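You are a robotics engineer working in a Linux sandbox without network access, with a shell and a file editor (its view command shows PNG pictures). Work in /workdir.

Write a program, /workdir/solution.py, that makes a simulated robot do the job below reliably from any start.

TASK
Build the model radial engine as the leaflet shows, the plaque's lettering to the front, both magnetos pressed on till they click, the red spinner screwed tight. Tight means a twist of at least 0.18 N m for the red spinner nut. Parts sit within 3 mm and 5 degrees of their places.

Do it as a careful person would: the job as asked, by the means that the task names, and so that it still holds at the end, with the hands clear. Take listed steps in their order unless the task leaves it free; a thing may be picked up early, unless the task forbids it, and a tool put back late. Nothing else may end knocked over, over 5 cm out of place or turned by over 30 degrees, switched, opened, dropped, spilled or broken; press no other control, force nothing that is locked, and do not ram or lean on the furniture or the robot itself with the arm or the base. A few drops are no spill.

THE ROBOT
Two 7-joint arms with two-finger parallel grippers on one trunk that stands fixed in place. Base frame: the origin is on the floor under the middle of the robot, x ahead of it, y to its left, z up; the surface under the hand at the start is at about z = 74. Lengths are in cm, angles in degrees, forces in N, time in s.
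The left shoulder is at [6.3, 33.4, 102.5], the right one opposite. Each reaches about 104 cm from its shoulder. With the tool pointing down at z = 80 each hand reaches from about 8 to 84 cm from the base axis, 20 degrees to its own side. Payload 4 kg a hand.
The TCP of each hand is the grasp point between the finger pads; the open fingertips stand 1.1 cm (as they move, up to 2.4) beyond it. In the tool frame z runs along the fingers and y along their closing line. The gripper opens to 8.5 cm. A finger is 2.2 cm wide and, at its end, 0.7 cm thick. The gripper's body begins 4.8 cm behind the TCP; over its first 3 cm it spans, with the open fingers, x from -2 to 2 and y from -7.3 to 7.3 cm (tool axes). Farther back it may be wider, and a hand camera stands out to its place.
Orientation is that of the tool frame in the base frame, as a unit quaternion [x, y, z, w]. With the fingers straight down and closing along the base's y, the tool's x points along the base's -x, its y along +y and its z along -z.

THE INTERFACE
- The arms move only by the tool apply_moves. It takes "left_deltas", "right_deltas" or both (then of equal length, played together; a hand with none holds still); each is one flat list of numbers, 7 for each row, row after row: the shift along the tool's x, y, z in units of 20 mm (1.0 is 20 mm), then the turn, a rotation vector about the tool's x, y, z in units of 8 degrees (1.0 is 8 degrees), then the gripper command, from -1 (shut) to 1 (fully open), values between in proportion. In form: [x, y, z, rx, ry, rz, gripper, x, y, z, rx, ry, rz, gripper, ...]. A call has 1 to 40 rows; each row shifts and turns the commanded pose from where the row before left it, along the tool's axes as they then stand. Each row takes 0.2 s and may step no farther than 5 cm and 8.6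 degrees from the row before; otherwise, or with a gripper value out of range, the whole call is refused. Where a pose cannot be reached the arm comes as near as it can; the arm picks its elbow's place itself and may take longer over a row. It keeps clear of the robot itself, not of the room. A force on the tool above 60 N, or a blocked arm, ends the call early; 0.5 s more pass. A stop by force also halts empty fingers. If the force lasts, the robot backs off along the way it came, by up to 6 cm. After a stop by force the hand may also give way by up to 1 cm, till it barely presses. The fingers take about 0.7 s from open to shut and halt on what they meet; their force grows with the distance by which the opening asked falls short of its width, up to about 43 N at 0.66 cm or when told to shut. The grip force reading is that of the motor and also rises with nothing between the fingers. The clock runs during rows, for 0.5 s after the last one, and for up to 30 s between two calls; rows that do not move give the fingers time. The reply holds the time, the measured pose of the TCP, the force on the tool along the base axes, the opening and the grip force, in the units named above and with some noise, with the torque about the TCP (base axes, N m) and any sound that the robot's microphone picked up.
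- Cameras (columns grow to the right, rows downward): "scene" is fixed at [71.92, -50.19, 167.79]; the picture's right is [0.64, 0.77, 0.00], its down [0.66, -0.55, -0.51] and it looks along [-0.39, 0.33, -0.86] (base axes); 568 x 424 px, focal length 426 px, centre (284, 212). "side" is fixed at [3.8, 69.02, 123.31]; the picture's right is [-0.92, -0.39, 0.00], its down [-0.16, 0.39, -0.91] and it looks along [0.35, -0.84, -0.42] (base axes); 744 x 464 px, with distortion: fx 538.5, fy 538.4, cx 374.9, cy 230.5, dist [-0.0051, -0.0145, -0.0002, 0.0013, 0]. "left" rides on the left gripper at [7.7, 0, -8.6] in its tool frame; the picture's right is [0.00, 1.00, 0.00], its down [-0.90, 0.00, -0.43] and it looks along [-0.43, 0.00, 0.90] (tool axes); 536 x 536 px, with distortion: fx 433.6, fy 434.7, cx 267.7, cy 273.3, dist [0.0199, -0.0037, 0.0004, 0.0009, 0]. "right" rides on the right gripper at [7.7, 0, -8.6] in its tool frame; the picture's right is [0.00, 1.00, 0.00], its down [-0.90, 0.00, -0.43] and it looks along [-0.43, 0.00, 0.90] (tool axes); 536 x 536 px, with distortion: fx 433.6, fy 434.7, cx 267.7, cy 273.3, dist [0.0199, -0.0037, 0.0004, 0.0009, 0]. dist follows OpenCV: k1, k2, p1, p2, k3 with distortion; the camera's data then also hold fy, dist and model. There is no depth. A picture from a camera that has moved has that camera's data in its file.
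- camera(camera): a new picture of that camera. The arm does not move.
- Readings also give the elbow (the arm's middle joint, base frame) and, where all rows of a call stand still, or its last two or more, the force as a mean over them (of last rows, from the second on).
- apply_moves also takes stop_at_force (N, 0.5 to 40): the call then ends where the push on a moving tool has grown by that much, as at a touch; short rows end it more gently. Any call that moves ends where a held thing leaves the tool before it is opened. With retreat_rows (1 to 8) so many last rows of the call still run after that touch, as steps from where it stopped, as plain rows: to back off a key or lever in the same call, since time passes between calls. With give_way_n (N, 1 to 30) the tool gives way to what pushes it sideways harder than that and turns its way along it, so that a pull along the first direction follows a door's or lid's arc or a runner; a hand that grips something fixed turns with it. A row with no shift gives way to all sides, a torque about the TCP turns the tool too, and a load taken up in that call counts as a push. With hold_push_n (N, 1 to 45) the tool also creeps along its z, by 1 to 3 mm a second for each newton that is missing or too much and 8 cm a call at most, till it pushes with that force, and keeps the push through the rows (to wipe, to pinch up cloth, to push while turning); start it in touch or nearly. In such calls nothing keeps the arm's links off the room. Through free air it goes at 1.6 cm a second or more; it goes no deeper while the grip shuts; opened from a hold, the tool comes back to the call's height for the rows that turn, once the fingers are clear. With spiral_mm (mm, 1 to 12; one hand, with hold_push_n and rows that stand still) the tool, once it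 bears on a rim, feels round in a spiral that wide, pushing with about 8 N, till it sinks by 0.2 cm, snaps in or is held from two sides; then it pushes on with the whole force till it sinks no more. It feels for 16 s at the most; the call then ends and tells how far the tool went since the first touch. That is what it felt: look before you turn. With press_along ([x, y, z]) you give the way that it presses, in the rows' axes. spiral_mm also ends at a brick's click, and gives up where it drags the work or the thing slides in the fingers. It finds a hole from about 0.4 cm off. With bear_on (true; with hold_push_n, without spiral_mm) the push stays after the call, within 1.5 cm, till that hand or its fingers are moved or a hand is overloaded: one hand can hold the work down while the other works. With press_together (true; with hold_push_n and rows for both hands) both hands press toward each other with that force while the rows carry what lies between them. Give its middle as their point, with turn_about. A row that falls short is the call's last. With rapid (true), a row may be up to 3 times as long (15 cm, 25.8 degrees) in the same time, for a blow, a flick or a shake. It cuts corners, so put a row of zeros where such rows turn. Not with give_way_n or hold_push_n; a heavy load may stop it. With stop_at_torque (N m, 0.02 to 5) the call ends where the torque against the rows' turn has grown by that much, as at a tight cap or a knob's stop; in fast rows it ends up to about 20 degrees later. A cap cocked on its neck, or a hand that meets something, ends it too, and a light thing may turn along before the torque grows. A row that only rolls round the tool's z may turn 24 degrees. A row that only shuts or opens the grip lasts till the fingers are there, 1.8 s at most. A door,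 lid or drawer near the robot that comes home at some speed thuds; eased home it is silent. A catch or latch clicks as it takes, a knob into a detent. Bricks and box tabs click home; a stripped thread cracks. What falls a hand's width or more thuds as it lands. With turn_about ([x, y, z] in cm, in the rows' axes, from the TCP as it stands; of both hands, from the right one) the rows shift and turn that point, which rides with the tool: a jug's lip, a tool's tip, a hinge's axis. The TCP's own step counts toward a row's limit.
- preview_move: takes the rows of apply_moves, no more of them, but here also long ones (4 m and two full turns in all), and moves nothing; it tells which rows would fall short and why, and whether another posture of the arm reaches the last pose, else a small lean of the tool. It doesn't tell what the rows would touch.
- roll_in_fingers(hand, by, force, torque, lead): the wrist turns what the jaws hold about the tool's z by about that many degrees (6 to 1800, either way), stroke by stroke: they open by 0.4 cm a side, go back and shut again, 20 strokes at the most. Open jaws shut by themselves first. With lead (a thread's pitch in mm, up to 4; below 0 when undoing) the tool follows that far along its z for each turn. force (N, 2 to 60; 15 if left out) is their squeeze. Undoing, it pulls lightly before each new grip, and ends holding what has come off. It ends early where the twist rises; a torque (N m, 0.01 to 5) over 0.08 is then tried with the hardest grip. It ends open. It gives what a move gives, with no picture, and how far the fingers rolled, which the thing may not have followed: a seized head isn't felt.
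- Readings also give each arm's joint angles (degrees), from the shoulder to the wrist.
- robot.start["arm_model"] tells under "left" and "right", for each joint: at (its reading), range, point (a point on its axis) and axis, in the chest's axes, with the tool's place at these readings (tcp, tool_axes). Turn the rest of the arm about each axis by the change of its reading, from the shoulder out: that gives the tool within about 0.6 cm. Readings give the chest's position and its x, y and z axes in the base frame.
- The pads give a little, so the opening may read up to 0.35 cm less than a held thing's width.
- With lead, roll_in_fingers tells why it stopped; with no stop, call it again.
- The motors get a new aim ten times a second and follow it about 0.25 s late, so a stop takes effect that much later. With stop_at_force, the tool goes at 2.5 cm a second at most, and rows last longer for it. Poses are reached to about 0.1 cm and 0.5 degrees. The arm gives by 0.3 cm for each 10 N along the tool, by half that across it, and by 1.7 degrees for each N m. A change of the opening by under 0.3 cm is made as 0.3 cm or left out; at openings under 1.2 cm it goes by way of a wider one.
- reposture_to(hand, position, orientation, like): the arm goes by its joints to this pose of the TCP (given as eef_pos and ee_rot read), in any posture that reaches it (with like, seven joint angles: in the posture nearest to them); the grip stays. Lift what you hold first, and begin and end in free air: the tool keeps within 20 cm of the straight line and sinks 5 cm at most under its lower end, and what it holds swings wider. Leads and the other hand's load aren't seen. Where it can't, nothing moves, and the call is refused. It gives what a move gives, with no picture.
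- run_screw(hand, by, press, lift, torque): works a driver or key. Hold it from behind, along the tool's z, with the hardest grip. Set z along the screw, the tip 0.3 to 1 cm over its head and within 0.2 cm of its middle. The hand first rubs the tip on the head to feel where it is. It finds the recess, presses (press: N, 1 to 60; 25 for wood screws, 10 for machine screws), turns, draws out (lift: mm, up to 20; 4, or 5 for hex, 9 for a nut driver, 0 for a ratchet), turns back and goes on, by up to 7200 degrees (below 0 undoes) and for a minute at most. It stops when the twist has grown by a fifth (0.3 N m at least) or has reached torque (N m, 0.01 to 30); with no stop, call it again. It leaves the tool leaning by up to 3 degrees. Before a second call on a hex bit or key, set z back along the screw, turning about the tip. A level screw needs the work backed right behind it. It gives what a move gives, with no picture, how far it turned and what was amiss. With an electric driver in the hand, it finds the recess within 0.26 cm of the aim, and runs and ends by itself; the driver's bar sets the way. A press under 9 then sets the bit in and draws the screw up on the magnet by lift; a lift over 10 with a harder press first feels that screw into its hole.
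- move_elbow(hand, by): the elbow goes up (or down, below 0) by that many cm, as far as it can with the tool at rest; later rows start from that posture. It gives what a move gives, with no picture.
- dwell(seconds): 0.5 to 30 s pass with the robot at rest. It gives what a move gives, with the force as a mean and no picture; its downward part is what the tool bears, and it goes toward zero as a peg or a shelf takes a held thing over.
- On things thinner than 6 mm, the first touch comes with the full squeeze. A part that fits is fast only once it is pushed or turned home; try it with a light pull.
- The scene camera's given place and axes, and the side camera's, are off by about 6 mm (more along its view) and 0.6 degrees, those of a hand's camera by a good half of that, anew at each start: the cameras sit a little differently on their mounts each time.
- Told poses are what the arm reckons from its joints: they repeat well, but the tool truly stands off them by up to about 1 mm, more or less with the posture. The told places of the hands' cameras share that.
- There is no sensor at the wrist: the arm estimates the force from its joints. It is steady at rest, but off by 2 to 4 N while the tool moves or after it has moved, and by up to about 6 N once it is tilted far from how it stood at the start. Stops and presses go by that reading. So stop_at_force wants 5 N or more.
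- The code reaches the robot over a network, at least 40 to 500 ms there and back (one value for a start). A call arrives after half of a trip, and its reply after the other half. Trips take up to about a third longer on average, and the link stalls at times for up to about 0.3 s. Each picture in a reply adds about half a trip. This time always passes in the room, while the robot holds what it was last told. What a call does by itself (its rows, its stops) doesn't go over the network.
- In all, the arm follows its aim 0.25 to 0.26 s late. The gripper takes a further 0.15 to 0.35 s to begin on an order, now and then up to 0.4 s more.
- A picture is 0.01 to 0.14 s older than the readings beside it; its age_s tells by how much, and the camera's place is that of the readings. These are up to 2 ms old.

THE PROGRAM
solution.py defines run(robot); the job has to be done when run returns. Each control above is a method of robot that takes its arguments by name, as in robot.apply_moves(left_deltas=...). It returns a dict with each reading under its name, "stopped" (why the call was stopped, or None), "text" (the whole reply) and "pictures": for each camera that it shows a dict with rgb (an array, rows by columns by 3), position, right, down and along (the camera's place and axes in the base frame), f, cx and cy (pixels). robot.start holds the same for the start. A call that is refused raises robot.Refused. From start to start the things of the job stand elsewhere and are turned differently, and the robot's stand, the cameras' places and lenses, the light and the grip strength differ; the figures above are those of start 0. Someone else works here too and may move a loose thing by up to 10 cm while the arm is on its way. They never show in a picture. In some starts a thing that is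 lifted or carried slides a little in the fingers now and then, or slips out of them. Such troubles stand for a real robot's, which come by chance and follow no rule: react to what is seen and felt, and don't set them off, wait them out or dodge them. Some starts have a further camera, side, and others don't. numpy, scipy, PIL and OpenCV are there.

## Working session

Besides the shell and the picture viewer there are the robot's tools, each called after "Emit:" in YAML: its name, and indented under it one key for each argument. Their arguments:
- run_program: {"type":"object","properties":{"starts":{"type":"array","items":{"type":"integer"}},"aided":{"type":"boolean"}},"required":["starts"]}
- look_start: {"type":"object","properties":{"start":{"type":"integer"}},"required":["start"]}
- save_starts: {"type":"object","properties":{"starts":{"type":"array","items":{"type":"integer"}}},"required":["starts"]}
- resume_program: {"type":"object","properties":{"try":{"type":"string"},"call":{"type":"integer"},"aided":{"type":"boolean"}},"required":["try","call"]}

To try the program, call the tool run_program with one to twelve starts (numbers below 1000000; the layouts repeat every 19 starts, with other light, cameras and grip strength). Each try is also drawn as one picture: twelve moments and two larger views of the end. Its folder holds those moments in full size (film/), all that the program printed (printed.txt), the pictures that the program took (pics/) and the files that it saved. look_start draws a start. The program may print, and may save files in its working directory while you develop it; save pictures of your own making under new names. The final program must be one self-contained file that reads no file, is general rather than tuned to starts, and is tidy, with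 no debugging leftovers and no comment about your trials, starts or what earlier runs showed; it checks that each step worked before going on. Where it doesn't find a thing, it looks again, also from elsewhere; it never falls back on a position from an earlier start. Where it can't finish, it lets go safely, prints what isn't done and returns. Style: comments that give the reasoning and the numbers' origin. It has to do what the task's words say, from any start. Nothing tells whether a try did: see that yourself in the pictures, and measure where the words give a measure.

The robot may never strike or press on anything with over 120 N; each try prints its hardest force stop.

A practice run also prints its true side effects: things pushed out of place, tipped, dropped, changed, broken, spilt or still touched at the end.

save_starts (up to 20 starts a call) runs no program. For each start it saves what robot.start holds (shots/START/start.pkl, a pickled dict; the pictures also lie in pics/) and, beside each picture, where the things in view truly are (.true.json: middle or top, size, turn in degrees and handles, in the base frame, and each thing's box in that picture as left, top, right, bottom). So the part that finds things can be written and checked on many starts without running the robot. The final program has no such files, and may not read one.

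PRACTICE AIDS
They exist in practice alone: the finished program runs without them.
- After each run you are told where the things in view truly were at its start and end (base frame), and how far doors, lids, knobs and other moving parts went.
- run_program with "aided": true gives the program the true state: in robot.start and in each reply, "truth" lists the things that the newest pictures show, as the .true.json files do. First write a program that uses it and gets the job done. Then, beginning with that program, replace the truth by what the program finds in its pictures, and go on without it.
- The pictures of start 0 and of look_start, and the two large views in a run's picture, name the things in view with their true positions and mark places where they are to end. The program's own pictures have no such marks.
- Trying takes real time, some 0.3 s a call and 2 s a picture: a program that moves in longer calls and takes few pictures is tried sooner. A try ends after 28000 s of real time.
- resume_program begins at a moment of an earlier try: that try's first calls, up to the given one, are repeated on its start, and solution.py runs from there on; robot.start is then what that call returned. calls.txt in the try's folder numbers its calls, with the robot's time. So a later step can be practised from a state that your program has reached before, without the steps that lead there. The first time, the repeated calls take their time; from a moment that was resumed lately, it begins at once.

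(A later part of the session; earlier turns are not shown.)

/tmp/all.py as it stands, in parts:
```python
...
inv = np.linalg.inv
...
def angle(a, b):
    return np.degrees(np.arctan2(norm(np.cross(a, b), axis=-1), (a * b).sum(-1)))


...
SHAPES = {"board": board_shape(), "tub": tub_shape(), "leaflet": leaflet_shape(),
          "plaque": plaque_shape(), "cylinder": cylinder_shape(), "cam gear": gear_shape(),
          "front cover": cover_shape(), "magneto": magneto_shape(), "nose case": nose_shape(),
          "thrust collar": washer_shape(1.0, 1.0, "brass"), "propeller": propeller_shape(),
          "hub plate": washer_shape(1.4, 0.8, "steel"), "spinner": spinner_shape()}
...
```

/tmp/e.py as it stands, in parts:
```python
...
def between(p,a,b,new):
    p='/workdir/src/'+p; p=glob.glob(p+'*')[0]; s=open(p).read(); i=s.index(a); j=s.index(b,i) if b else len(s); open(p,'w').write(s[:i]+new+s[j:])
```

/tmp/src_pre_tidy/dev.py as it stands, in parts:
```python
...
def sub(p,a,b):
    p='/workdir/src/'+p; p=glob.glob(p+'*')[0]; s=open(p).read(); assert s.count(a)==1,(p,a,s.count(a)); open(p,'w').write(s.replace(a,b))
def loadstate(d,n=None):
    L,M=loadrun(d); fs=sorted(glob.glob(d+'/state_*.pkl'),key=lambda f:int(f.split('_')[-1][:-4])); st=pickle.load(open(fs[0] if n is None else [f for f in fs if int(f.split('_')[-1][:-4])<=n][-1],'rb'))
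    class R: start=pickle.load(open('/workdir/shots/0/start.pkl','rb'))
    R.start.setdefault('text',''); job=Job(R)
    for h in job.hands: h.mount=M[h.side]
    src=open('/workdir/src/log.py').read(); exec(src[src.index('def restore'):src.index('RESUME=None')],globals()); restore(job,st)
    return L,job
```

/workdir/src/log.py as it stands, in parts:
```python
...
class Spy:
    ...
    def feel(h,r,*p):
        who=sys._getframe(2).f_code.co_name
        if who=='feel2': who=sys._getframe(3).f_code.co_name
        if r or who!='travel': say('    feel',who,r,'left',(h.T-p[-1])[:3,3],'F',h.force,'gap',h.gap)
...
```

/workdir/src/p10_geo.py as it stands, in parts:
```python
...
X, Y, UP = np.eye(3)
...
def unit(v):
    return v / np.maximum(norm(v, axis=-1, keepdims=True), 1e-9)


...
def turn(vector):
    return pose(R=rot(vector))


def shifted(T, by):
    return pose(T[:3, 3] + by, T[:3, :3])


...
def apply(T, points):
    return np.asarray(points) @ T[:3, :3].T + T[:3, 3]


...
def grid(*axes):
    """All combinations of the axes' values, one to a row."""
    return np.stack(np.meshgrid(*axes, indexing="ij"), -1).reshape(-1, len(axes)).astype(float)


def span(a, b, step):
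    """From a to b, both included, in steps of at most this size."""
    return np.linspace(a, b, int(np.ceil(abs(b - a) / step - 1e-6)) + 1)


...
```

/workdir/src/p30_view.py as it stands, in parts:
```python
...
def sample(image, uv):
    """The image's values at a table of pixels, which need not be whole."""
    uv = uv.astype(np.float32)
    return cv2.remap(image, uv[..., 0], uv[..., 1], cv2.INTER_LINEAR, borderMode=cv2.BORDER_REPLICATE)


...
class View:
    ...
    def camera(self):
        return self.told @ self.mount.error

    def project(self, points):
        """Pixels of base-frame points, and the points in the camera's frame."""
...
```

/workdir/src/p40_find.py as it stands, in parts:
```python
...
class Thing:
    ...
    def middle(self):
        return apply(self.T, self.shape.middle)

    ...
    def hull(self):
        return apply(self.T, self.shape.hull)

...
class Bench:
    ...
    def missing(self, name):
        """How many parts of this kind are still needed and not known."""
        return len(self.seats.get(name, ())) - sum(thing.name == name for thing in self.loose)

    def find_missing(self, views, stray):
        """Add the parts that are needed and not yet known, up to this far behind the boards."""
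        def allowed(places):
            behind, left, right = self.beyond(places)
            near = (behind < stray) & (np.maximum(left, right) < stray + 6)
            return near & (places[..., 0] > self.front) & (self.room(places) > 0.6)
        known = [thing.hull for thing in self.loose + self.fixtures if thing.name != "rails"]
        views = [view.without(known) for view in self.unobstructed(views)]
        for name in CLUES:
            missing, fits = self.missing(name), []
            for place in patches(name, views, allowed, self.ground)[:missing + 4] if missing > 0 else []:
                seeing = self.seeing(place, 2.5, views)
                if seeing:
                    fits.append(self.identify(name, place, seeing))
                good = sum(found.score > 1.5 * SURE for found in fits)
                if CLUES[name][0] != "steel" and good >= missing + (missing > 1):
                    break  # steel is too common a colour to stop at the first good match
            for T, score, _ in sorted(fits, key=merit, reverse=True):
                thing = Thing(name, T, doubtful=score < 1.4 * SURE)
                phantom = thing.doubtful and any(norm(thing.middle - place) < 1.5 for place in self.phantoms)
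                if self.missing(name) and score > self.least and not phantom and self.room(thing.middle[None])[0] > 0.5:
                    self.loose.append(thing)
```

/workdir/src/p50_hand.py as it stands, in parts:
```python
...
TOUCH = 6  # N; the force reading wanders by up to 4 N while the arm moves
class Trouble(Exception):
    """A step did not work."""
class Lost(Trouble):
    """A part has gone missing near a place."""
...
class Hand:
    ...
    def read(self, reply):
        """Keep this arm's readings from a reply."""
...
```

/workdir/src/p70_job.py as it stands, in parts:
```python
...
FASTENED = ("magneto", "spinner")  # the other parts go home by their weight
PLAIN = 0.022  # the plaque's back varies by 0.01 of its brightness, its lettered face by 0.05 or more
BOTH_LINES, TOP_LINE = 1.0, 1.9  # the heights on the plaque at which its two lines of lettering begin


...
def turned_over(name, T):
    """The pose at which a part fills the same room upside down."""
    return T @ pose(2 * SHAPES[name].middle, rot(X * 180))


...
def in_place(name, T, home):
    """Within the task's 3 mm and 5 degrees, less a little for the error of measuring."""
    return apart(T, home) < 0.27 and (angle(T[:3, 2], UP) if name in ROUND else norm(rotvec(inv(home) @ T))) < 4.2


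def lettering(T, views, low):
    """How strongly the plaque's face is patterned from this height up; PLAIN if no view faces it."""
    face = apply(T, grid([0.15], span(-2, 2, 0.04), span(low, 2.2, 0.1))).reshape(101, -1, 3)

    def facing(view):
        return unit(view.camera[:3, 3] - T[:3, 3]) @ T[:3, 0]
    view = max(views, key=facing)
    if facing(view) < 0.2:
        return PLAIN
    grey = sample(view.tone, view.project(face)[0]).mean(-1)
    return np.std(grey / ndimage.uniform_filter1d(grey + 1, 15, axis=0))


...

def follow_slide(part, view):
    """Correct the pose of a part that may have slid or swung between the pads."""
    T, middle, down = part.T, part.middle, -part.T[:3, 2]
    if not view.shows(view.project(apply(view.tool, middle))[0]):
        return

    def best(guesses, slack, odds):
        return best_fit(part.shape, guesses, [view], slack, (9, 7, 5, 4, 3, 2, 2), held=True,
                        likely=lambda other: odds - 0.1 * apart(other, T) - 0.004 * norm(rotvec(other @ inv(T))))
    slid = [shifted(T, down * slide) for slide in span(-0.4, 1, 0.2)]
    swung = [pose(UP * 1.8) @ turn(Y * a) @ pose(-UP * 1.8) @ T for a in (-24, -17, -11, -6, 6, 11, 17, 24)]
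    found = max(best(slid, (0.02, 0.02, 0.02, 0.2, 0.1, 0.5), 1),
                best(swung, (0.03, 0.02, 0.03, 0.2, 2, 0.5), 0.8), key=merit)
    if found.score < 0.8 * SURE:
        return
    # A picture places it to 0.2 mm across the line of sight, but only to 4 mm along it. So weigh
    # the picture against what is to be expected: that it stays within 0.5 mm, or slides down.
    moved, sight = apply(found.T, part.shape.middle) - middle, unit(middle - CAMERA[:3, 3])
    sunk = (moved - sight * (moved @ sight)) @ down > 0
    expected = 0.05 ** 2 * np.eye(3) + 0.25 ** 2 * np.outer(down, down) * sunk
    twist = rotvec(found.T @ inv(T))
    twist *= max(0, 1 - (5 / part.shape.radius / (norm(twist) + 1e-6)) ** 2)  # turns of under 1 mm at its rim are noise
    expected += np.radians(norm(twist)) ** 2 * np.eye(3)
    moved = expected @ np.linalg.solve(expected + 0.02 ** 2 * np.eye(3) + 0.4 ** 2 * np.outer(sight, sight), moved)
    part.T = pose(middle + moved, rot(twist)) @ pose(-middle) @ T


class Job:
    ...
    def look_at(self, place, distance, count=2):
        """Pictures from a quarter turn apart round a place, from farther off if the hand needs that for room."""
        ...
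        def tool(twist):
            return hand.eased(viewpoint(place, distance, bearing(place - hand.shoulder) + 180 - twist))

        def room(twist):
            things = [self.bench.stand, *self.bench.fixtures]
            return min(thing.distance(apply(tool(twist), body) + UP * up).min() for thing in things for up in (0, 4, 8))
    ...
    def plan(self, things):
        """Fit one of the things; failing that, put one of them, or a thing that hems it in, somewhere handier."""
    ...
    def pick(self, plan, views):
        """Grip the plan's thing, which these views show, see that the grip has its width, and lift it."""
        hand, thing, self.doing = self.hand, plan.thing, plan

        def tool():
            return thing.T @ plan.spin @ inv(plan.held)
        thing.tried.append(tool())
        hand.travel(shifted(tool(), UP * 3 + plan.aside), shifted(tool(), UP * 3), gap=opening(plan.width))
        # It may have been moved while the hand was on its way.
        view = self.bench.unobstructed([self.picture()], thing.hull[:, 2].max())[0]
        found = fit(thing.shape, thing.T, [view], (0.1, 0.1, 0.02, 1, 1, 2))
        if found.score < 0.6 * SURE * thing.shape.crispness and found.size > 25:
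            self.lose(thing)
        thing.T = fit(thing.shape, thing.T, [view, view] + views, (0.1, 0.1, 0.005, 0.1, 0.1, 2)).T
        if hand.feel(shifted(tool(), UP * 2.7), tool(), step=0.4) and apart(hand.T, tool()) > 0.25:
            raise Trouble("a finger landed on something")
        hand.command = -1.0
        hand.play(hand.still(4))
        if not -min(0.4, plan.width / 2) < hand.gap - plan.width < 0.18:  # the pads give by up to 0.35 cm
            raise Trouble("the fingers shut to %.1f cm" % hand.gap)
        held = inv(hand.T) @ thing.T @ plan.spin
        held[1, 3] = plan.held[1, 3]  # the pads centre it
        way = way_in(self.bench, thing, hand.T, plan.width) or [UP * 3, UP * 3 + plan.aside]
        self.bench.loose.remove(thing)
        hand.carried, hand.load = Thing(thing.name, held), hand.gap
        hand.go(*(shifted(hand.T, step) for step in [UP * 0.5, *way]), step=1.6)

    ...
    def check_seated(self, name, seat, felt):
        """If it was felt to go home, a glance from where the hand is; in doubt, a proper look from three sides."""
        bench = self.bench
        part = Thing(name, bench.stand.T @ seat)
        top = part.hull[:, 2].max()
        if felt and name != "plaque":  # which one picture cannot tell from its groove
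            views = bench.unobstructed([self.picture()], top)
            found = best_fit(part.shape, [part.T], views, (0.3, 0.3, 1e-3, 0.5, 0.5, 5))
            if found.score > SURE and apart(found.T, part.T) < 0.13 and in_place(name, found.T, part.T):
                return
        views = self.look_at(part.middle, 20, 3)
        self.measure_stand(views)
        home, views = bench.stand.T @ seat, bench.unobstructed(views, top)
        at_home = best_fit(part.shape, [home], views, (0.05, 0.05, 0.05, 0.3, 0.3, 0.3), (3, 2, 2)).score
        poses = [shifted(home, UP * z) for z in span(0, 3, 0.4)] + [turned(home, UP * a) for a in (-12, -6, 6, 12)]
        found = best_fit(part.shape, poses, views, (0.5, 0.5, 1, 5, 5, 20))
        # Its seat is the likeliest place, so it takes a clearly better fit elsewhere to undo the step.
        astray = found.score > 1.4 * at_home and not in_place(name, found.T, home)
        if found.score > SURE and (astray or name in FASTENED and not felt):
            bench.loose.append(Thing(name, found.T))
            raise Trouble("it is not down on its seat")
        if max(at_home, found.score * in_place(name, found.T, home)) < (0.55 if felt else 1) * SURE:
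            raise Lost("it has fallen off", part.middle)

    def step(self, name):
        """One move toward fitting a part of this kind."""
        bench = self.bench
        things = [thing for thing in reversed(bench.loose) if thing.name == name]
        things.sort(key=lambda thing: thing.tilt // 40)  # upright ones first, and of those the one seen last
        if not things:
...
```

```bash
cd /workdir; cat src/p50_hand.py; cat /tmp/e.py; grep -e PRINT -e ' plan ' runs/025_start1904/trace.txt | cut -c1-170
```

```text
# ---------------------------------------------------------------------------
# Moving an arm
# ---------------------------------------------------------------------------

TRAVEL = BENCH + SHAFT_TOP + 6.5  # at this height of the TCP, what hangs 4.5 cm below it clears the shaft
PARK = np.array([38, 44, TRAVEL + 6])  # of the left hand, off to its own side; the right one's is opposite
TOUCH = 6  # N; the force reading wanders by up to 4 N while the arm moves


class Trouble(Exception):
    """A step did not work."""


class Lost(Trouble):
    """A part has gone missing near a place."""

    def __init__(self, why, place):
        super().__init__(why)
        self.place = place


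def grip_command(gap):
    """From -1 (shut) to 1 (8.5 cm)."""
    return float(np.clip(gap / 4.25 - 1, -1, 1))


def attitude(yaw, lean=(0, 0, 0)):
    """Fingers down and the camera facing this bearing, then leaned by a level rotation vector."""
    return rot(lean) @ rot(UP * yaw) @ np.diag([-1.0, 1, -1])


def yaw_and_lean(T):
    """The inverse of attitude."""
    lean = swing(-UP, T[:3, 2])
    return bearing(rot(-lean) @ -T[:3, 0]), lean


def viewpoint(target, distance, yaw, slant=CAMERA_SLANT):
    """The tool pose from which the camera looks at the target, this far from straight down."""
    R = attitude(yaw, flat(yaw - 90) * (slant - CAMERA_SLANT))
    return pose(target - R @ apply(CAMERA, UP * distance), R)


class Hand:
    """One arm with its gripper and camera."""

    def __init__(self, robot, side):
        self.robot, self.side = robot, side
        self.sign = 1 if side == "left" else -1
        model = robot.start["arm_model"][side]
        joints = np.array(model["point"])
        self.shoulder = np.array(robot.start["chest position"]) + [*joints[0, :2], joints[1, 2]]
        self.upper, self.fore = norm(joints[3] - joints[1]), norm(joints[5] - joints[3])
        self.neck = norm(model["tcp"] - joints[5])  # from the wrist to the TCP
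        self.mount = Mount()
        self.command = 1.0  # to the gripper
        self.carried = None  # the part in the fingers, with its pose in the tool's frame
        self.load = 0.0  # its width
        self.heard = ""
        self.read(robot.start)

    def read(self, reply):
        """Keep this arm's readings from a reply."""
        self.reply = reply
        self.T = pose(reply[self.side + "_eef_pos"], Rotation.from_quat(reply[self.side + "_ee_rot"]).as_matrix())
        self.gap = reply[self.side + "_finger_gap"]
        self.force = np.array(reply[self.side + "_wrist_force"])
        self.joints = reply[self.side + "_joint angles"]
        self.heard += "".join(line for line in reply["text"].splitlines() if "heard" in line)
        return reply

    def arm(self, T):
        """Wrist and elbow for tool poses, with the elbow as high as it goes."""
        wrist = T[..., :3, 3] - self.neck * T[..., :3, 2]
        line, length = unit(wrist - self.shoulder), norm(wrist - self.shoulder, axis=-1, keepdims=True)
        along = np.clip((self.upper ** 2 - self.fore ** 2 + length ** 2) / (2 * length), 0, self.upper)
        across = np.sqrt(self.upper ** 2 - along ** 2) * unit(UP - line * line[..., 2:])
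        return wrist, self.shoulder + along * line + across

    def posture(self, T):
        """The arm's bearing and tilt, the bends of elbow and wrist, the wrist's swivel and the last joint's twist."""
        wrist, elbow = self.arm(T)
        upper, fore = elbow - self.shoulder, wrist - elbow
        hinge = np.cross(T[..., :3, 2], fore)
        twist = np.degrees(np.arctan2((hinge * T[..., :3, 0]).sum(-1), (hinge * T[..., :3, 1]).sum(-1)))
        return (bearing(upper + fore), angle(upper, UP), angle(upper, fore), angle(fore, T[..., :3, 2]),
                angle(hinge, np.cross(upper + fore, UP)), twist)

    def strain(self, T):
        """A cost that rises near the stops of elbow (2, 145), wrist (117) and last joint (175); inf out of reach."""
        _, _, elbow, bend, swivel, twist = self.posture(T)
        spare = np.min([elbow - 16, 142.5 - elbow, 114 - bend, bend * np.cos(np.radians(swivel)) - 8], axis=0)
        return np.where(spare > 0, 3 / (3 + np.abs(spare)) + 0.1 * (twist / 180) ** 2 + (twist / 175) ** 24, np.inf)

    def eased(self, T):
        """The pose, leaned toward or away from the shoulder as little as it takes to reach it."""
        axis = unit(np.cross(T[:3, 3] - self.shoulder, UP))
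        leans = (turned(T, axis * a) for a in sorted(range(-60, 61, 3), key=abs))
        return next((lean for lean in leans if np.isfinite(self.strain(lean))), T)

    def rows(self, poses, step, unwind):
        """Rows through the poses. They start from the measured pose, which takes out what the last move left."""
        rows, here, twist = [], self.T, self.sign * self.joints[6]
        for goal in poses:
            start, (yaw0, lean0), (yaw1, lean1) = here, yaw_and_lean(here), yaw_and_lean(goal)
            spin = wrap(yaw1 - yaw0)
            twist += wrap(self.posture(goal)[0] - self.posture(start)[0]) - spin
            twist += wrap(self.posture(goal)[-1] - twist)
            if goal is unwind:  # go round the other way where the short way meets the last joint's stop
                spin, twist = spin + twist - wrap(twist), wrap(twist)
            n = int(max(apart(start, goal) / step, (abs(spin) + norm(lean1 - lean0)) / 8.4)) + 1
            for f in np.arange(1, n + 1) / n:
                there = pose(start[:3, 3] + f * (goal[:3, 3] - start[:3, 3]),
                             attitude(yaw0 + f * spin, lean0 + f * (lean1 - lean0)))
                delta = inv(here) @ there
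                rows.append([*delta[:3, 3] / 2, *rotvec(delta) / 8, self.command])
                here = there
        return rows

    def still(self, count):
        """Rows that give arm and fingers time."""
        return [[0] * 6 + [self.command]] * count

    def play(self, rows, **options):
        """Returns why the move was stopped, or None."""
        for i in range(0, len(rows), 40):
            deltas = {self.side + "_deltas": [float(x) for row in rows[i:i + 40] for x in row]}
            if self.read(self.robot.apply_moves(**deltas, **options))["stopped"]:
                break
        if self.carried and (self.gap < max(self.load - 0.8, self.load / 3) or "left the tool" in self.reply["text"]):
            self.carried = None
            raise Lost("it slipped out of the fingers", self.T[:3, 3])
        return self.reply["stopped"]

    def feel(self, *poses, step=0.5, force=TOUCH):
        """Move until something is touched; tells whether it was."""
        return bool(self.play(self.rows(poses, step, None) + self.still(1), stop_at_force=force))

    def go(self, *poses, step=4.8, unwind=None):
        """Move through free air."""
        stopped = self.play(self.rows(poses, step, unwind) + self.still(1))
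        if stopped:
            raise Trouble(stopped)

    def raised(self, T):
        """The pose, lifted until hand and load clear everything on the bench."""
        low = apply(T, self.carried.hull)[:, 2].min() + 4.5 if self.carried else np.inf
        return self.eased(shifted(T, UP * max(0, TRAVEL - min(T[2, 3], low))))

    def travel(self, *way, gap=None):
        """Up, across above everything on the bench, and warily down along the way, with the fingers set to the gap."""
        over = self.raised(way[0])
        self.go(self.raised(self.T), over, unwind=over)
        if gap:
            self.command = grip_command(gap)
        sag = self.arm(over)[1][2] - self.reply[self.side + "_elbow"][2]
        if abs(self.joints[2]) > 30 or sag > 1.5 or apart(self.T, over) > 1:
            # Left to itself the elbow drifts outward, where there is a wall, and the shoulder toward its stops.
            heading, tilt, elbow, bend, _, twist = (float(a) for a in self.posture(over))
            with contextlib.suppress(self.robot.Refused):
                self.read(self.robot.reposture_to(
                    hand=self.side, position=over[:3, 3].tolist(),
                    orientation=Rotation.from_matrix(over[:3, :3]).as_quat().tolist(),
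                    like=[-self.sign * heading, tilt, 0, elbow, 0, bend, self.sign * twist]))
        if (gap or apart(over, way[-1]) > 0.1) and self.feel(*way, force=10):
            raise Trouble("the hand touched something on its way down")

    def park(self):
        place = pose(PARK * [1, self.sign, 1], attitude(60 * self.sign))
        if apart(self.T, place) > 3:
            self.travel(place)

    def open_to(self, gap):
        self.command, self.carried = grip_command(gap), None
        self.play(self.still(3))

    def close_slowly(self, gap):
        self.command = grip_command(gap)
        self.play([[0] * 6 + [grip_command(width)] for width in span(self.gap, gap, 0.4)] + self.still(3))

    def picture(self):
        return View(self.robot.camera(camera=self.side)["pictures"][self.side], self.mount, self.T, self.gap)
import glob
def sub(p,a,b):
    p='/workdir/src/'+p; p=glob.glob(p+'*')[0]; s=open(p).read(); assert s.count(a)==1,(p,a,s.count(a)); open(p,'w').write(s.replace(a,b))
def between(p,a,b,new):
    p='/workdir/src/'+p; p=glob.glob(p+'*')[0]; s=open(p).read(); i=s.index(a); j=s.index(b,i) if b else len(s); open(p,'w').write(s[:i]+new+s[j:])
67 137s  plan plaque [62.63  9.59 76.22] tilt 0 left c1.3 w5.6 lean 0>0 held [ 0.   -0.    2.88]  seat [10.08  0.  ]
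77 189s  plan plaque [62.6   9.55 76.23] tilt 0 left c1.4 w5.6 lean 6>5 held [-0.18  0.    2.87]  seat [10.08  0.  ]
87 218s PRINT plaque: INJECTED release
102 252s  plan plaque [57.03  1.46 75.05] tilt 86 right c3.4 w5.6 lean 3>3 held [-1.7   0.    1.98]  RELAY plaque [65.   -3.5  74.22] tilt 86
112 282s  plan plaque [57.11  1.45 75.03] tilt 90 right c3.4 w5.6 lean 5>5 held [-1.69 -0.    1.81]  RELAY plaque [65.   -3.5  74.19] tilt 90
127 327s  plan plaque [65.04 -3.49 74.18] tilt 91 right c3.1 w5.6 lean -1>-1 held [-1.7  -0.    1.86]  RELAY plaque [65.   -3.5  74.19] tilt 91
136 351s  plan plaque [65.07 -3.41 74.09] tilt 87 left c6.3 w5.6 lean 39>-47 held [0.2  0.   3.08]  RELAY plaque [54.5  16.   76.25] tilt 0
136 351s  plan plaque [65.07 -3.41 74.09] tilt 87 left c6.3 w5.6 lean 39>-47 held [0.2  0.   3.08]  RELAY plaque [54.5  16.   76.25] tilt 0
146 381s  plan plaque [65.1  -3.41 74.13] tilt 86 left c6.2 w5.6 lean 38>-47 held [0.2  0.   3.08]  RELAY plaque [54.5  16.   76.25] tilt 0
161 428s  plan plaque [54.52 16.   76.22] tilt 0 left c1.3 w5.6 lean 0>0 held [ 0.   -0.    2.88]  seat [10.08  0.  ]
170 449s  plan plaque [54.48 16.16 76.25] tilt 0 left c1.3 w5.6 lean 0>0 held [ 0.   -0.    2.88]  seat [10.08  0.  ]
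203 528s PRINT The engine is built.
```

```bash
cd /workdir; cat > /tmp/ed.py <<'E'
exec(open('/tmp/e.py').read())
sub('p70','''PLAIN = 0.022  # the plaque's back varies by 0.01 of its brightness, its lettered face by 0.05 or more
BOTH_LINES, TOP_LINE = 1.0, 1.9  # the heights on the plaque at which its two lines of lettering begin
''','''PLAIN = 0.025  # plain brass varies by about 0.01 of its brightness, a line of lettering by 0.04 or more
MIDDLE_LINE, TOP_LINE = (1.1, 1.6), (1.9, 2.2)  # the heights of the plaque's lettering; below them it is plain
''')
between('p70','def lettering(','def follow_slide','''def lettering(T, views, line):
    """How strongly the plaque's face is patterned along this line; PLAIN if no view faces it."""
    face = apply(T, grid([0.15], span(-2, 2, 0.04), span(*line, 0.1))).reshape(101, -1, 3)

    def facing(view):
        return unit(view.camera[:3, 3] - T[:3, 3]) @ T[:3, 0]
    view = max(views, key=facing)
    if facing(view) < 0.2:
        return PLAIN
    grey = sample(view.tone, view.project(face)[0]).mean(-1)
    return np.std(grey / ndimage.uniform_filter1d(grey + 1, 15, axis=0))


def as_it_reads(T, views):
    """Of the four poses that give the plaque this outline, the one that its lettering bears out."""
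    T = max(T, turned_over("plaque", T), key=lambda way: way[2, 2])  # judge by its upper half, which nothing hides
    T = max(T, T @ turn(UP * 180), key=lambda way: lettering(way, views, MIDDLE_LINE) + lettering(way, views, TOP_LINE))
    upside_down = lettering(T, views, TOP_LINE) < min(PLAIN, 0.4 * lettering(T, views, MIDDLE_LINE))
    return turned_over("plaque", T) if upside_down else T


''')
sub('p70','''            raise Trouble("a finger landed on something")
''','''            raise Trouble("a finger landed on something")
        if np.ptp(thing.hull[:, 2]) < 0.7:  # lying flat, the plaque is caught only with the fingertips on the ground
            hand.feel(shifted(tool(), -UP * 0.8), step=0.07, force=TOUCH - 1)
''')
sub('p70','''in doubt, a proper look from three sides."""''','''in doubt, a proper look from all round."""''')
sub('p70','''views = self.look_at(part.middle, 20, 3)''','''views = self.look_at(part.middle, 20, 4 if name == "plaque" else 3)''')
sub('p70','''            raise Lost("it has fallen off", part.middle)
''','''            raise Lost("it has fallen off", part.middle)
        if name == "plaque" and lettering(home, views, TOP_LINE) < 1.3 * PLAIN:
            part.T = as_it_reads(home, views)
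            if not in_place(name, part.T, home):
                bench.loose.append(part)
                raise Trouble("its lettering is the wrong way round")
''')
sub('p40','''                if self.missing(name) and score > self.least and not phantom and self.room(thing.middle[None])[0] > 0.5:
''','''                by_itself = self.room(thing.middle[None])[0] > min(0.5, thing.shape.half.min() / 2)
                if self.missing(name) and score > self.least and by_itself and not phantom:
''')
E
python3 /tmp/ed.py; grep -n '.\{121,\}' src/p*.py; OMP_NUM_THREADS=1 python3 -c "
exec(open('/workdir/src/dev.py').read())
print({n:s.half.min() for n,s in SHAPES.items()})"; cat src/p10_geo.py | sed -n 1,140p
```

```text
{'board': np.float64(0.45), 'tub': np.float64(4.35), 'leaflet': np.float64(7.424999999999999), 'plaque': np.float64(0.15), 'cylinder': np.float64(1.269), 'cam gear': np.float64(0.7), 'front cover': np.float64(1.4), 'magneto': np.float64(0.9), 'nose case': np.float64(1.1), 'thrust collar': np.float64(0.5), 'propeller': np.float64(0.7), 'hub plate': np.float64(0.4), 'spinner': np.float64(1.368)}
"""Build the model radial engine, part by part in the leaflet's order.

Seeing. There is no depth, so every thing is a small model of edges and colours that is fitted to
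the hand cameras' pictures. The cameras' mounts are told only to a few millimetres, whereas the
openings forgive 1.5 mm; so each camera is first calibrated on the engine's stand.

Gripping. A grip has to suit both the place where a part lies and its seat, within the arm's reach
and clear of all other things. Where there is none, the part is set down on a free spot, upright
if it can be, and gripped again, perhaps by the other hand.

Fitting. Stand and part are measured again just above the seat, and the part is lowered with a
light touch. Its height tells whether it went in, and a picture whether it stayed. The magnetos are
pressed until they are heard to click, and the spinner is turned until the wrist feels it tight.

Mending. A step that fails raises Trouble. The hand then puts down what it holds, looks for the
stand and the part, which may have been moved or dropped, and takes the step again.
"""

import collections
import contextlib
import copy
import functools
import itertools

import cv2
import numpy as np
from scipy import ndimage
from scipy.spatial.transform import Rotation

# ---------------------------------------------------------------------------
# Geometry: lengths in cm, angles in degrees, poses as 4 x 4 matrices
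# ---------------------------------------------------------------------------

X, Y, UP = np.eye(3)
norm = np.linalg.norm
inv = np.linalg.inv


def unit(v):
    return v / np.maximum(norm(v, axis=-1, keepdims=True), 1e-9)


def most(v):
    """The largest of each three coordinates."""
    return np.maximum(np.maximum(v[..., 0], v[..., 1]), v[..., 2])


def wrap(degrees):
    """The same angle between -180 and 180."""
    return (degrees + 180) % 360 - 180


def rot(vector):
    """The matrix of a rotation vector."""
    return Rotation.from_rotvec(np.array(vector, float), degrees=True).as_matrix()


def rotvec(R):
    return Rotation.from_matrix(R[:3, :3]).as_rotvec(degrees=True)


def flat(angle):
    """The level unit vector(s) at this bearing."""
    a = np.radians(angle)
    return np.stack([np.cos(a), np.sin(a), 0 * a], -1)


def bearing(v):
    return np.degrees(np.arctan2(v[..., 1], v[..., 0]))


def swing(a, b):
    """The shortest rotation vector that takes direction a to direction b."""
    axis = np.cross(a, b)
    return unit(axis) * np.degrees(np.arctan2(norm(axis), np.dot(a, b)))


def angle(a, b):
    return np.degrees(np.arctan2(norm(np.cross(a, b), axis=-1), (a * b).sum(-1)))


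def pose(p=(0, 0, 0), R=np.eye(3)):
    T = np.eye(4)
    T[:3, :3], T[:3, 3] = R, p
    return T


def turn(vector):
    return pose(R=rot(vector))


def shifted(T, by):
    return pose(T[:3, 3] + by, T[:3, :3])


def turned(T, vector):
    """T turned about its own origin; the vector is in the outer frame."""
    return pose(T[:3, 3], rot(vector) @ T[:3, :3])


def apply(T, points):
    return np.asarray(points) @ T[:3, :3].T + T[:3, 3]


def apart(A, B):
    return norm(A[:3, 3] - B[:3, 3])


def grid(*axes):
    """All combinations of the axes' values, one to a row."""
    return np.stack(np.meshgrid(*axes, indexing="ij"), -1).reshape(-1, len(axes)).astype(float)


def span(a, b, step):
    """From a to b, both included, in steps of at most this size."""
    return np.linspace(a, b, int(np.ceil(abs(b - a) / step - 1e-6)) + 1)


class Shape:
    """A rigid thing: the edges and colours that show in a picture, and its solid."""

    def __init__(self, spacing=0.15):
        self.spacing = spacing
        self.edges = np.zeros((0, 7))  # point, direction and weight of samples on sharp edges
        self.bevels = np.zeros((0, 12))  # point, the two faces' normals, radius, weights as outline and as crease
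        self.hoops = np.zeros((0, 9))  # centre, axis, radius, taper and weight of circles on round faces
        self.hull = np.zeros((0, 3))  # points that may touch the ground
        self.paints = []  # (colour, points)
        self.solids = []  # functions: points -> distance outside the solid
        self.crispness = 1.0  # how well its edges show, compared with those of most parts
        self.sketches = {}

    def enclose(self, points):
        self.hull = np.r_[self.hull, points]
        self.half = np.ptp(self.hull, axis=0) / 2
        self.middle = self.hull.min(0) + self.half
        self.radius = norm(self.hull - self.middle, axis=1).max()

    def distance(self, points):
        return np.min([solid(points) for solid in self.solids], axis=0)
```

```bash
cd /workdir; cat > /tmp/ed.py <<'E'
exec(open('/tmp/e.py').read())
sub('p40','min(0.5, thing.shape.half.min() / 2)','min(0.5, thing.shape.half.min() - 0.25)')
E
python3 /tmp/ed.py; grep -n '.\{121,\}' src/p*.py; cat > /tmp/a5.py <<'E'
exec(open('/workdir/src/dev.py').read())
L,job=loadstate('/workdir/runs/025_start1914',400); b=job.bench
b.loose=[t for t in b.loose if t.name!='plaque']
views=[l['view'] for l in L if 94<=l['n']<=101]
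b.find_missing(views,6)
th=[t for t in b.loose if t.name=='plaque']; print([(t.middle,t.tilt) for t in th]); t=th[0]
t.T=as_it_reads(t.T,views); print(t.tilt)
for i in range(5):
    t0=time.time(); p=job.plan([t]); 
    if not p: print('none'); break
    a=p.thing.T@p.spin@inv(p.held); c=p.goal@inv(p.held)
    print(p.thing.name,p.cost,p.width,p.held[:3,3],angle(a[:3,2],-UP),angle(c[:3,2],-UP),p.goal[:3,3],p.goal[2,:3],p.seat is not None,time.time()-t0)
    if p.seat is not None: break
    p.thing.T=p.goal
E
OMP_NUM_THREADS=1 python3 /tmp/a5.py
```

```text
[(array([61.402, 32.113, 76.127]), np.float64(0.4819908468214614))]
0.4819908468214614
plaque 0.8808279495700138 5.6 [-0.178 -0.     2.874] 6.099327086063124 6.000012600201369 [70.968  1.132 75.935] [ 0. -0.  1.] True 0.6182727813720703
```

```bash
cd /workdir; sed -i 's/t.T=as_it_reads(t.T,views); /t.T=turned_over("plaque",t.T); /' /tmp/a5.py; OMP_NUM_THREADS=1 python3 /tmp/a5.py
```

```text
[(array([61.402, 32.113, 76.127]), np.float64(0.4819908468214614))]
179.51800915317853
plaque 1.7977354744579923 5.6 [ 0.     0.    -0.517] 0.4819908468214696 0.4819908468214695 [47.754 -1.989 76.723] [ 0.001  0.008 -1.   ] False 1.1658639907836914
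plaque 4.643784341583931 0.3 [0.638 0.    0.445] 41.524904055142606 48.0 [46.581 -2.675 76.8  ] [0. 1. 0.] False 0.48235344886779785
plaque 4.4748483227754186 0.3 [1.127 0.    2.444] 23.999999999999993 52.0 [47.467 -2.163 74.677] [0.    0.242 0.97 ] False 1.860292911529541
plaque 1.5768319725158364 5.6 [-0.878 -0.     2.874] 15.2078977342757 6.000012600201369 [70.968  1.132 75.935] [ 0. -0.  1.] True 0.18673300743103027
```

```bash
cd /workdir; ./build.sh src/log.py
```

```text
(no output)
```

Emit:
run_program:
  starts: [1914,1918,1904,1903,1907,1912]
  aided: true

```text
start 1914: the program ran to its end; ended at 675 s after 287 calls; force stops 0; side effects: none; picture: runs/026_start1914/film.png
truly, at the start (base frame, cm): engine stand middle [63.3, 0.7, 83.9], turned 93.0 degrees; engine cylinder middle [44.9, 23.5, 76.3], turned -108.0 degrees; engine cylinder middle [52.3, 13.2, 75.3], turned 2.0 degrees; engine cylinder middle [59.8, 24.5, 76.3], turned -22.0 degrees; engine cylinder middle [46.4, 32.3, 76.3], turned -97.0 degrees; engine cylinder middle [56.0, 36.8, 76.3], turned 80.0 degrees; engine cylinder middle [65.0, 31.9, 76.3], turned 14.0 degrees; engine cylinder middle [63.3, 17.7, 76.3], turned -137.0 degrees; brass plaque middle [66.0, 24.9, 76.2], turned -90.0 degrees; cam gear middle [65.6, -22.2, 75.6], turned -33.0 degrees; front cover middle [63.5, -13.2, 76.3], turned -18.0 degrees; nose case middle [63.3, -30.8, 76.0], turned -90.0 degrees; thrust collar middle [45.7, -30.6, 75.4], turned 115.0 degrees; wooden propeller middle [71.3, -22.0, 75.6], turned -90.0 degrees; hub plate middle [44.2, -11.0, 75.0], turned -100.0 degrees; magneto middle [55.6, -13.5, 76.0], turned -90.0 degrees
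truly, at the end (base frame, cm): engine stand middle [63.3, 0.7, 83.9], turned 93.0 degrees; engine cylinder middle [44.9, 23.5, 76.3], turned -108.0 degrees; engine cylinder middle [52.3, 13.2, 75.3], turned 2.0 degrees; engine cylinder middle [59.8, 24.4, 76.3], turned -22.0 degrees; engine cylinder middle [46.4, 32.3, 76.3], turned -97.0 degrees; engine cylinder middle [56.0, 36.8, 76.3], turned 80.0 degrees; engine cylinder middle [65.0, 31.9, 76.3], turned 14.0 degrees; engine cylinder middle [63.3, 17.7, 76.3], turned -137.0 degrees; brass plaque middle [61.6, 26.5, 77.7], turned -89.0 degrees; cam gear middle [65.6, -22.2, 75.6], turned -33.0 degrees; front cover middle [63.5, -13.2, 76.3], turned -18.0 degrees; nose case middle [63.3, -30.8, 76.0], turned -90.0 degrees; thrust collar middle [45.7, -30.6, 75.4], turned 115.0 degrees; wooden propeller middle [71.3, -22.0, 75.6], turned -90.0 degrees; hub plate middle [44.2, -11.0, 75.0], turned -100.0 degrees; magneto middle [55.6, -13.5, 76.0], turned -90.0 degrees
88 plaque: INJECTED release
111 plaque: it is no longer where it was
174 plaque: it is not to be seen
220 plaque: it is no longer where it was
284 plaque: it is not to be seen
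284 Stopped: the plaque could not be fitted. Not fitted: 1 plaque, 7 cylinder, 1 cam gear, 1 front cover, 2 magneto, 1 nose case, 1 thrust collar, 1 propeller, 1 hub plate, 1 spinner.

start 1918: the program ran to its end; ended at 513 s after 195 calls; force stops 0; side effects: none; picture: runs/026_start1918/film.png
truly, at the start (base frame, cm): engine stand middle [46.3, -11.9, 83.9], turned -89.0 degrees; engine cylinder middle [34.7, 11.1, 76.3], turned 121.0 degrees; engine cylinder middle [45.1, 7.0, 76.3], turned 175.0 degrees; engine cylinder middle [34.6, 4.3, 76.3], turned -1.0 degrees; engine cylinder middle [44.9, 22.5, 76.3], turned -86.0 degrees; engine cylinder middle [38.5, 21.8, 76.3], turned -85.0 degrees; engine cylinder middle [47.3, 0.0, 76.2], turned 96.0 degrees; engine cylinder middle [52.1, 17.3, 76.3], turned -118.0 degrees; brass plaque middle [52.2, 8.1, 76.2], turned -91.0 degrees; cam gear middle [48.3, -38.5, 75.6], turned -90.0 degrees; front cover middle [48.3, -29.5, 76.3], turned -90.0 degrees; nose case middle [48.3, -45.8, 76.0], turned -90.0 degrees; thrust collar middle [37.0, -30.4, 75.4], turned 90.0 degrees; wooden propeller middle [56.3, -37.0, 75.6], turned -90.0 degrees; hub plate middle [36.9, -24.3, 75.3], turned 129.0 degrees; magneto middle [41.7, -27.1, 76.0], turned -125.0 degrees
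truly, at the end (base frame, cm): engine stand middle [46.3, -11.9, 83.9], turned -89.0 degrees; engine cylinder middle [34.7, 11.1, 76.3], turned 121.0 degrees; engine cylinder middle [45.1, 7.0, 76.3], turned 175.0 degrees; engine cylinder middle [34.6, 4.3, 76.3], turned -1.0 degrees; engine cylinder middle [44.9, 22.5, 76.3], turned -86.0 degrees; engine cylinder middle [38.5, 21.8, 76.3], turned -85.0 degrees; engine cylinder middle [47.3, 0.0, 76.2], turned 96.0 degrees; engine cylinder middle [52.1, 17.3, 76.3], turned -118.0 degrees; brass plaque middle [38.7, -12.0, 77.3], turned -89.0 degrees; cam gear middle [48.3, -38.5, 75.6], turned -90.0 degrees; front cover middle [48.3, -29.5, 76.3], turned -90.0 degrees; nose case middle [48.3, -45.8, 76.0], turned -90.0 degrees; thrust collar middle [37.0, -30.4, 75.4], turned 90.0 degrees; wooden propeller middle [56.3, -37.0, 75.6], turned -90.0 degrees; hub plate middle [36.9, -24.3, 75.3], turned 129.0 degrees; magneto middle [41.7, -27.1, 76.0], turned -125.0 degrees
86 plaque: INJECTED release
193 The engine is built.

start 1904: the program ran to its end; ended at 866 s after 317 calls; force stops 0; side effects: none; picture: runs/026_start1904/film.png
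truly, at the start (base frame, cm): engine stand middle [49.1, -11.3, 83.9], turned 106.0 degrees; engine cylinder middle [38.3, 11.1, 75.4], turned 92.0 degrees; engine cylinder middle [44.2, 3.1, 76.3], turned -22.0 degrees; engine cylinder middle [46.6, 21.4, 76.3], turned 140.0 degrees; engine cylinder middle [53.5, 23.4, 76.3], turned 98.0 degrees; engine cylinder middle [56.2, 9.5, 76.3], turned -125.0 degrees; engine cylinder middle [62.9, 18.3, 76.3], turned 177.0 degrees; engine cylinder middle [49.8, 11.0, 76.3], turned 96.0 degrees; brass plaque middle [62.6, 9.5, 76.2], turned -90.0 degrees; cam gear middle [55.7, -39.5, 75.6], turned 85.0 degrees; front cover middle [58.3, -29.5, 76.3], turned -90.0 degrees; nose case middle [59.3, -46.6, 76.0], turned 88.0 degrees; thrust collar middle [50.9, -39.5, 75.4], turned -93.0 degrees; wooden propeller middle [70.2, -47.4, 75.5], turned 121.0 degrees; hub plate middle [44.1, -27.1, 75.3], turned 105.0 degrees; magneto middle [50.6, -28.5, 76.0], turned -90.0 degrees
truly, at the end (base frame, cm): engine stand middle [49.1, -11.3, 83.9], turned 106.0 degrees; engine cylinder middle [38.3, 11.1, 75.4], turned 92.0 degrees; engine cylinder middle [44.2, 3.1, 76.3], turned -22.0 degrees; engine cylinder middle [46.6, 21.4, 76.3], turned 140.0 degrees; engine cylinder middle [53.5, 23.4, 76.3], turned 98.0 degrees; engine cylinder middle [56.2, 9.5, 76.3], turned -125.0 degrees; engine cylinder middle [62.9, 18.3, 76.3], turned 177.0 degrees; engine cylinder middle [49.8, 11.0, 76.3], turned 96.0 degrees; brass plaque middle [56.5, -9.2, 77.3], turned 106.0 degrees; cam gear middle [55.7, -39.5, 75.6], turned 85.0 degrees; front cover middle [58.3, -29.5, 76.3], turned -90.0 degrees; nose case middle [59.3, -46.6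, 76.0], turned 88.0 degrees; thrust collar middle [50.9, -39.5, 75.4], turned -93.0 degrees; wooden propeller middle [70.2, -47.4, 75.5], turned 121.0 degrees; hub plate middle [44.1, -27.1, 75.3], turned 105.0 degrees; magneto middle [50.6, -28.5, 76.0], turned -90.0 degrees
87 plaque: INJECTED release
144 plaque: the fingers shut to 0.0 cm
216 plaque: the fingers shut to 0.0 cm
315 The engine is built.

start 1903: the program ran to its end; ended at 715 s after 239 calls; force stops 0; side effects: none; picture: runs/026_start1903/film.png
truly, at the start (base frame, cm): engine stand middle [58.2, -4.0, 83.9], turned -101.0 degrees; engine cylinder middle [42.3, 10.5, 76.1], turned 124.0 degrees; engine cylinder middle [52.7, 11.6, 76.3], turned 21.0 degrees; engine cylinder middle [42.1, 21.7, 76.3], turned 67.0 degrees; engine cylinder middle [45.3, 27.9, 76.3], turned 177.0 degrees; engine cylinder middle [50.1, 20.0, 76.3], turned 82.0 degrees; engine cylinder middle [57.6, 22.3, 76.3], turned 71.0 degrees; engine cylinder middle [55.5, 30.6, 76.3], turned 114.0 degrees; brass plaque middle [60.7, 17.3, 76.2], turned -96.0 degrees; cam gear middle [59.0, -28.4, 75.6], turned -89.0 degrees; front cover middle [58.9, -19.4, 76.3], turned -89.0 degrees; nose case middle [59.1, -35.7, 76.0], turned -89.0 degrees; thrust collar middle [48.1, -29.6, 75.4], turned 65.0 degrees; wooden propeller middle [67.0, -26.9, 75.6], turned -89.0 degrees; hub plate middle [39.7, -19.0, 75.0], turned -37.0 degrees; magneto middle [51.2, -18.5, 76.0], turned -89.0 degrees
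truly, at the end (base frame, cm): engine stand middle [58.2, -4.0, 83.9], turned -101.0 degrees; engine cylinder middle [42.3, 10.5, 76.1], turned 124.0 degrees; engine cylinder middle [52.7, 11.6, 76.3], turned 21.0 degrees; engine cylinder middle [42.1, 21.7, 76.3], turned 67.0 degrees; engine cylinder middle [45.3, 27.9, 76.3], turned 177.0 degrees; engine cylinder middle [50.1, 20.0, 76.3], turned 82.0 degrees; engine cylinder middle [57.6, 22.3, 76.3], turned 71.0 degrees; engine cylinder middle [55.5, 30.6, 76.3], turned 114.0 degrees; brass plaque middle [50.7, -2.6, 77.3], turned -101.0 degrees; cam gear middle [59.0, -28.4, 75.6], turned -89.0 degrees; front cover middle [58.9, -19.4, 76.3], turned -89.0 degrees; nose case middle [59.1, -35.7, 76.0], turned -89.0 degrees; thrust collar middle [48.1, -29.6, 75.4], turned 65.0 degrees; wooden propeller middle [67.0, -26.9, 75.6], turned -89.0 degrees; hub plate middle [39.7, -19.0, 75.0], turned -37.0 degrees; magneto middle [51.2, -18.5, 76.0], turned -89.0 degrees
88 plaque: INJECTED release
123 plaque: it slipped out of the fingers
237 The engine is built.

start 1907: the program ran to its end; ended at 388 s after 160 calls; force stops 0; side effects: none; picture: runs/026_start1907/film.png
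truly, at the start (base frame, cm): engine stand middle [52.0, -9.1, 83.9], turned -84.0 degrees; engine cylinder middle [60.3, 7.0, 76.3], turned -178.0 degrees; engine cylinder middle [40.0, 19.0, 76.3], turned 0.0 degrees; engine cylinder middle [51.6, 4.4, 75.4], turned -175.0 degrees; engine cylinder middle [52.3, 11.8, 76.3], turned 144.0 degrees; engine cylinder middle [40.9, 9.7, 76.3], turned -136.0 degrees; engine cylinder middle [34.6, 33.6, 75.3], turned -162.0 degrees; engine cylinder middle [46.7, 25.3, 76.3], turned 113.0 degrees; brass plaque middle [57.6, 14.5, 76.2], turned -90.0 degrees; cam gear middle [53.1, -34.5, 75.6], turned -177.0 degrees; front cover middle [52.7, -24.1, 76.3], turned -88.0 degrees; nose case middle [53.4, -40.4, 76.0], turned -88.0 degrees; thrust collar middle [35.7, -44.0, 75.4], turned -135.0 degrees; wooden propeller middle [65.3, -35.1, 75.3], turned -89.0 degrees; hub plate middle [43.9, -41.8, 75.3], turned 27.0 degrees; magneto middle [43.4, -24.0, 76.0], turned -28.0 degrees
truly, at the end (base frame, cm): engine stand middle [45.0, -6.5, 83.9], turned -83.0 degrees; engine cylinder middle [60.3, 7.0, 76.3], turned -178.0 degrees; engine cylinder middle [40.0, 19.0, 76.3], turned 0.0 degrees; engine cylinder middle [51.6, 4.4, 75.4], turned -175.0 degrees; engine cylinder middle [52.3, 11.8, 76.3], turned 144.0 degrees; engine cylinder middle [40.9, 9.7, 76.3], turned -136.0 degrees; engine cylinder middle [34.6, 33.6, 75.3], turned -162.0 degrees; engine cylinder middle [46.7, 25.3, 76.3], turned 113.0 degrees; brass plaque middle [37.4, -7.4, 77.3], turned -83.0 degrees; cam gear middle [53.1, -34.5, 75.6], turned -177.0 degrees; front cover middle [52.7, -24.1, 76.3], turned -88.0 degrees; nose case middle [53.4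, -40.4, 76.0], turned -88.0 degrees; thrust collar middle [35.7, -44.0, 75.4], turned -135.0 degrees; wooden propeller middle [65.3, -35.1, 75.3], turned -89.0 degrees; hub plate middle [43.9, -41.8, 75.3], turned 27.0 degrees; magneto middle [43.4, -24.0, 76.0], turned -28.0 degrees
101 plaque: INJECTED release
159 The engine is built.

start 1912: the program ran to its end; ended at 489 s after 190 calls; force stops 0; side effects: none; picture: runs/026_start1912/film.png
truly, at the start (base frame, cm): engine stand middle [43.4, -7.4, 83.9], turned -7.0 degrees; engine cylinder middle [40.5, 30.5, 76.3], turned 170.0 degrees; engine cylinder middle [36.8, 22.9, 76.2], turned -62.0 degrees; engine cylinder middle [40.0, 8.9, 76.3], turned 107.0 degrees; engine cylinder middle [42.5, 24.3, 76.3], turned -2.0 degrees; engine cylinder middle [56.3, 30.6, 76.3], turned 167.0 degrees; engine cylinder middle [48.1, 11.0, 76.3], turned 118.0 degrees; engine cylinder middle [56.2, 21.9, 76.3], turned -148.0 degrees; brass plaque middle [57.6, 14.5, 76.2], turned -90.0 degrees; cam gear middle [51.2, -33.3, 75.6], turned 45.0 degrees; front cover middle [53.7, -24.4, 76.3], turned -89.0 degrees; nose case middle [53.9, -40.7, 76.0], turned -89.0 degrees; thrust collar middle [35.8, -26.6, 75.4], turned 36.0 degrees; wooden propeller middle [67.4, -41.2, 75.2], turned -45.0 degrees; hub plate middle [34.9, -21.0, 75.2], turned -108.0 degrees; magneto middle [46.0, -23.5, 76.0], turned -89.0 degrees
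truly, at the end (base frame, cm): engine stand middle [43.4, -7.4, 83.9], turned -7.0 degrees; engine cylinder middle [40.5, 30.5, 76.3], turned 170.0 degrees; engine cylinder middle [36.8, 22.9, 76.2], turned -62.0 degrees; engine cylinder middle [40.0, 8.9, 76.3], turned 107.0 degrees; engine cylinder middle [42.5, 24.3, 76.3], turned -2.0 degrees; engine cylinder middle [56.3, 30.6, 76.3], turned 167.0 degrees; engine cylinder middle [48.0, 10.9, 76.3], turned 117.0 degrees; engine cylinder middle [56.2, 21.9, 76.3], turned -148.0 degrees; brass plaque middle [42.5, -15.0, 77.3], turned -7.0 degrees; cam gear middle [51.2, -33.3, 75.6], turned 45.0 degrees; front cover middle [53.7, -24.4, 76.3], turned -89.0 degrees; nose case middle [53.9, -40.7, 76.0], turned -89.0 degrees; thrust collar middle [35.8, -26.6, 75.4], turned 36.0 degrees; wooden propeller middle [67.4, -41.2, 75.2], turned -45.0 degrees; hub plate middle [34.9, -21.0, 75.2], turned -108.0 degrees; magneto middle [46.0, -23.5, 76.0], turned -89.0 degrees
87 plaque: INJECTED release
188 The engine is built.
```

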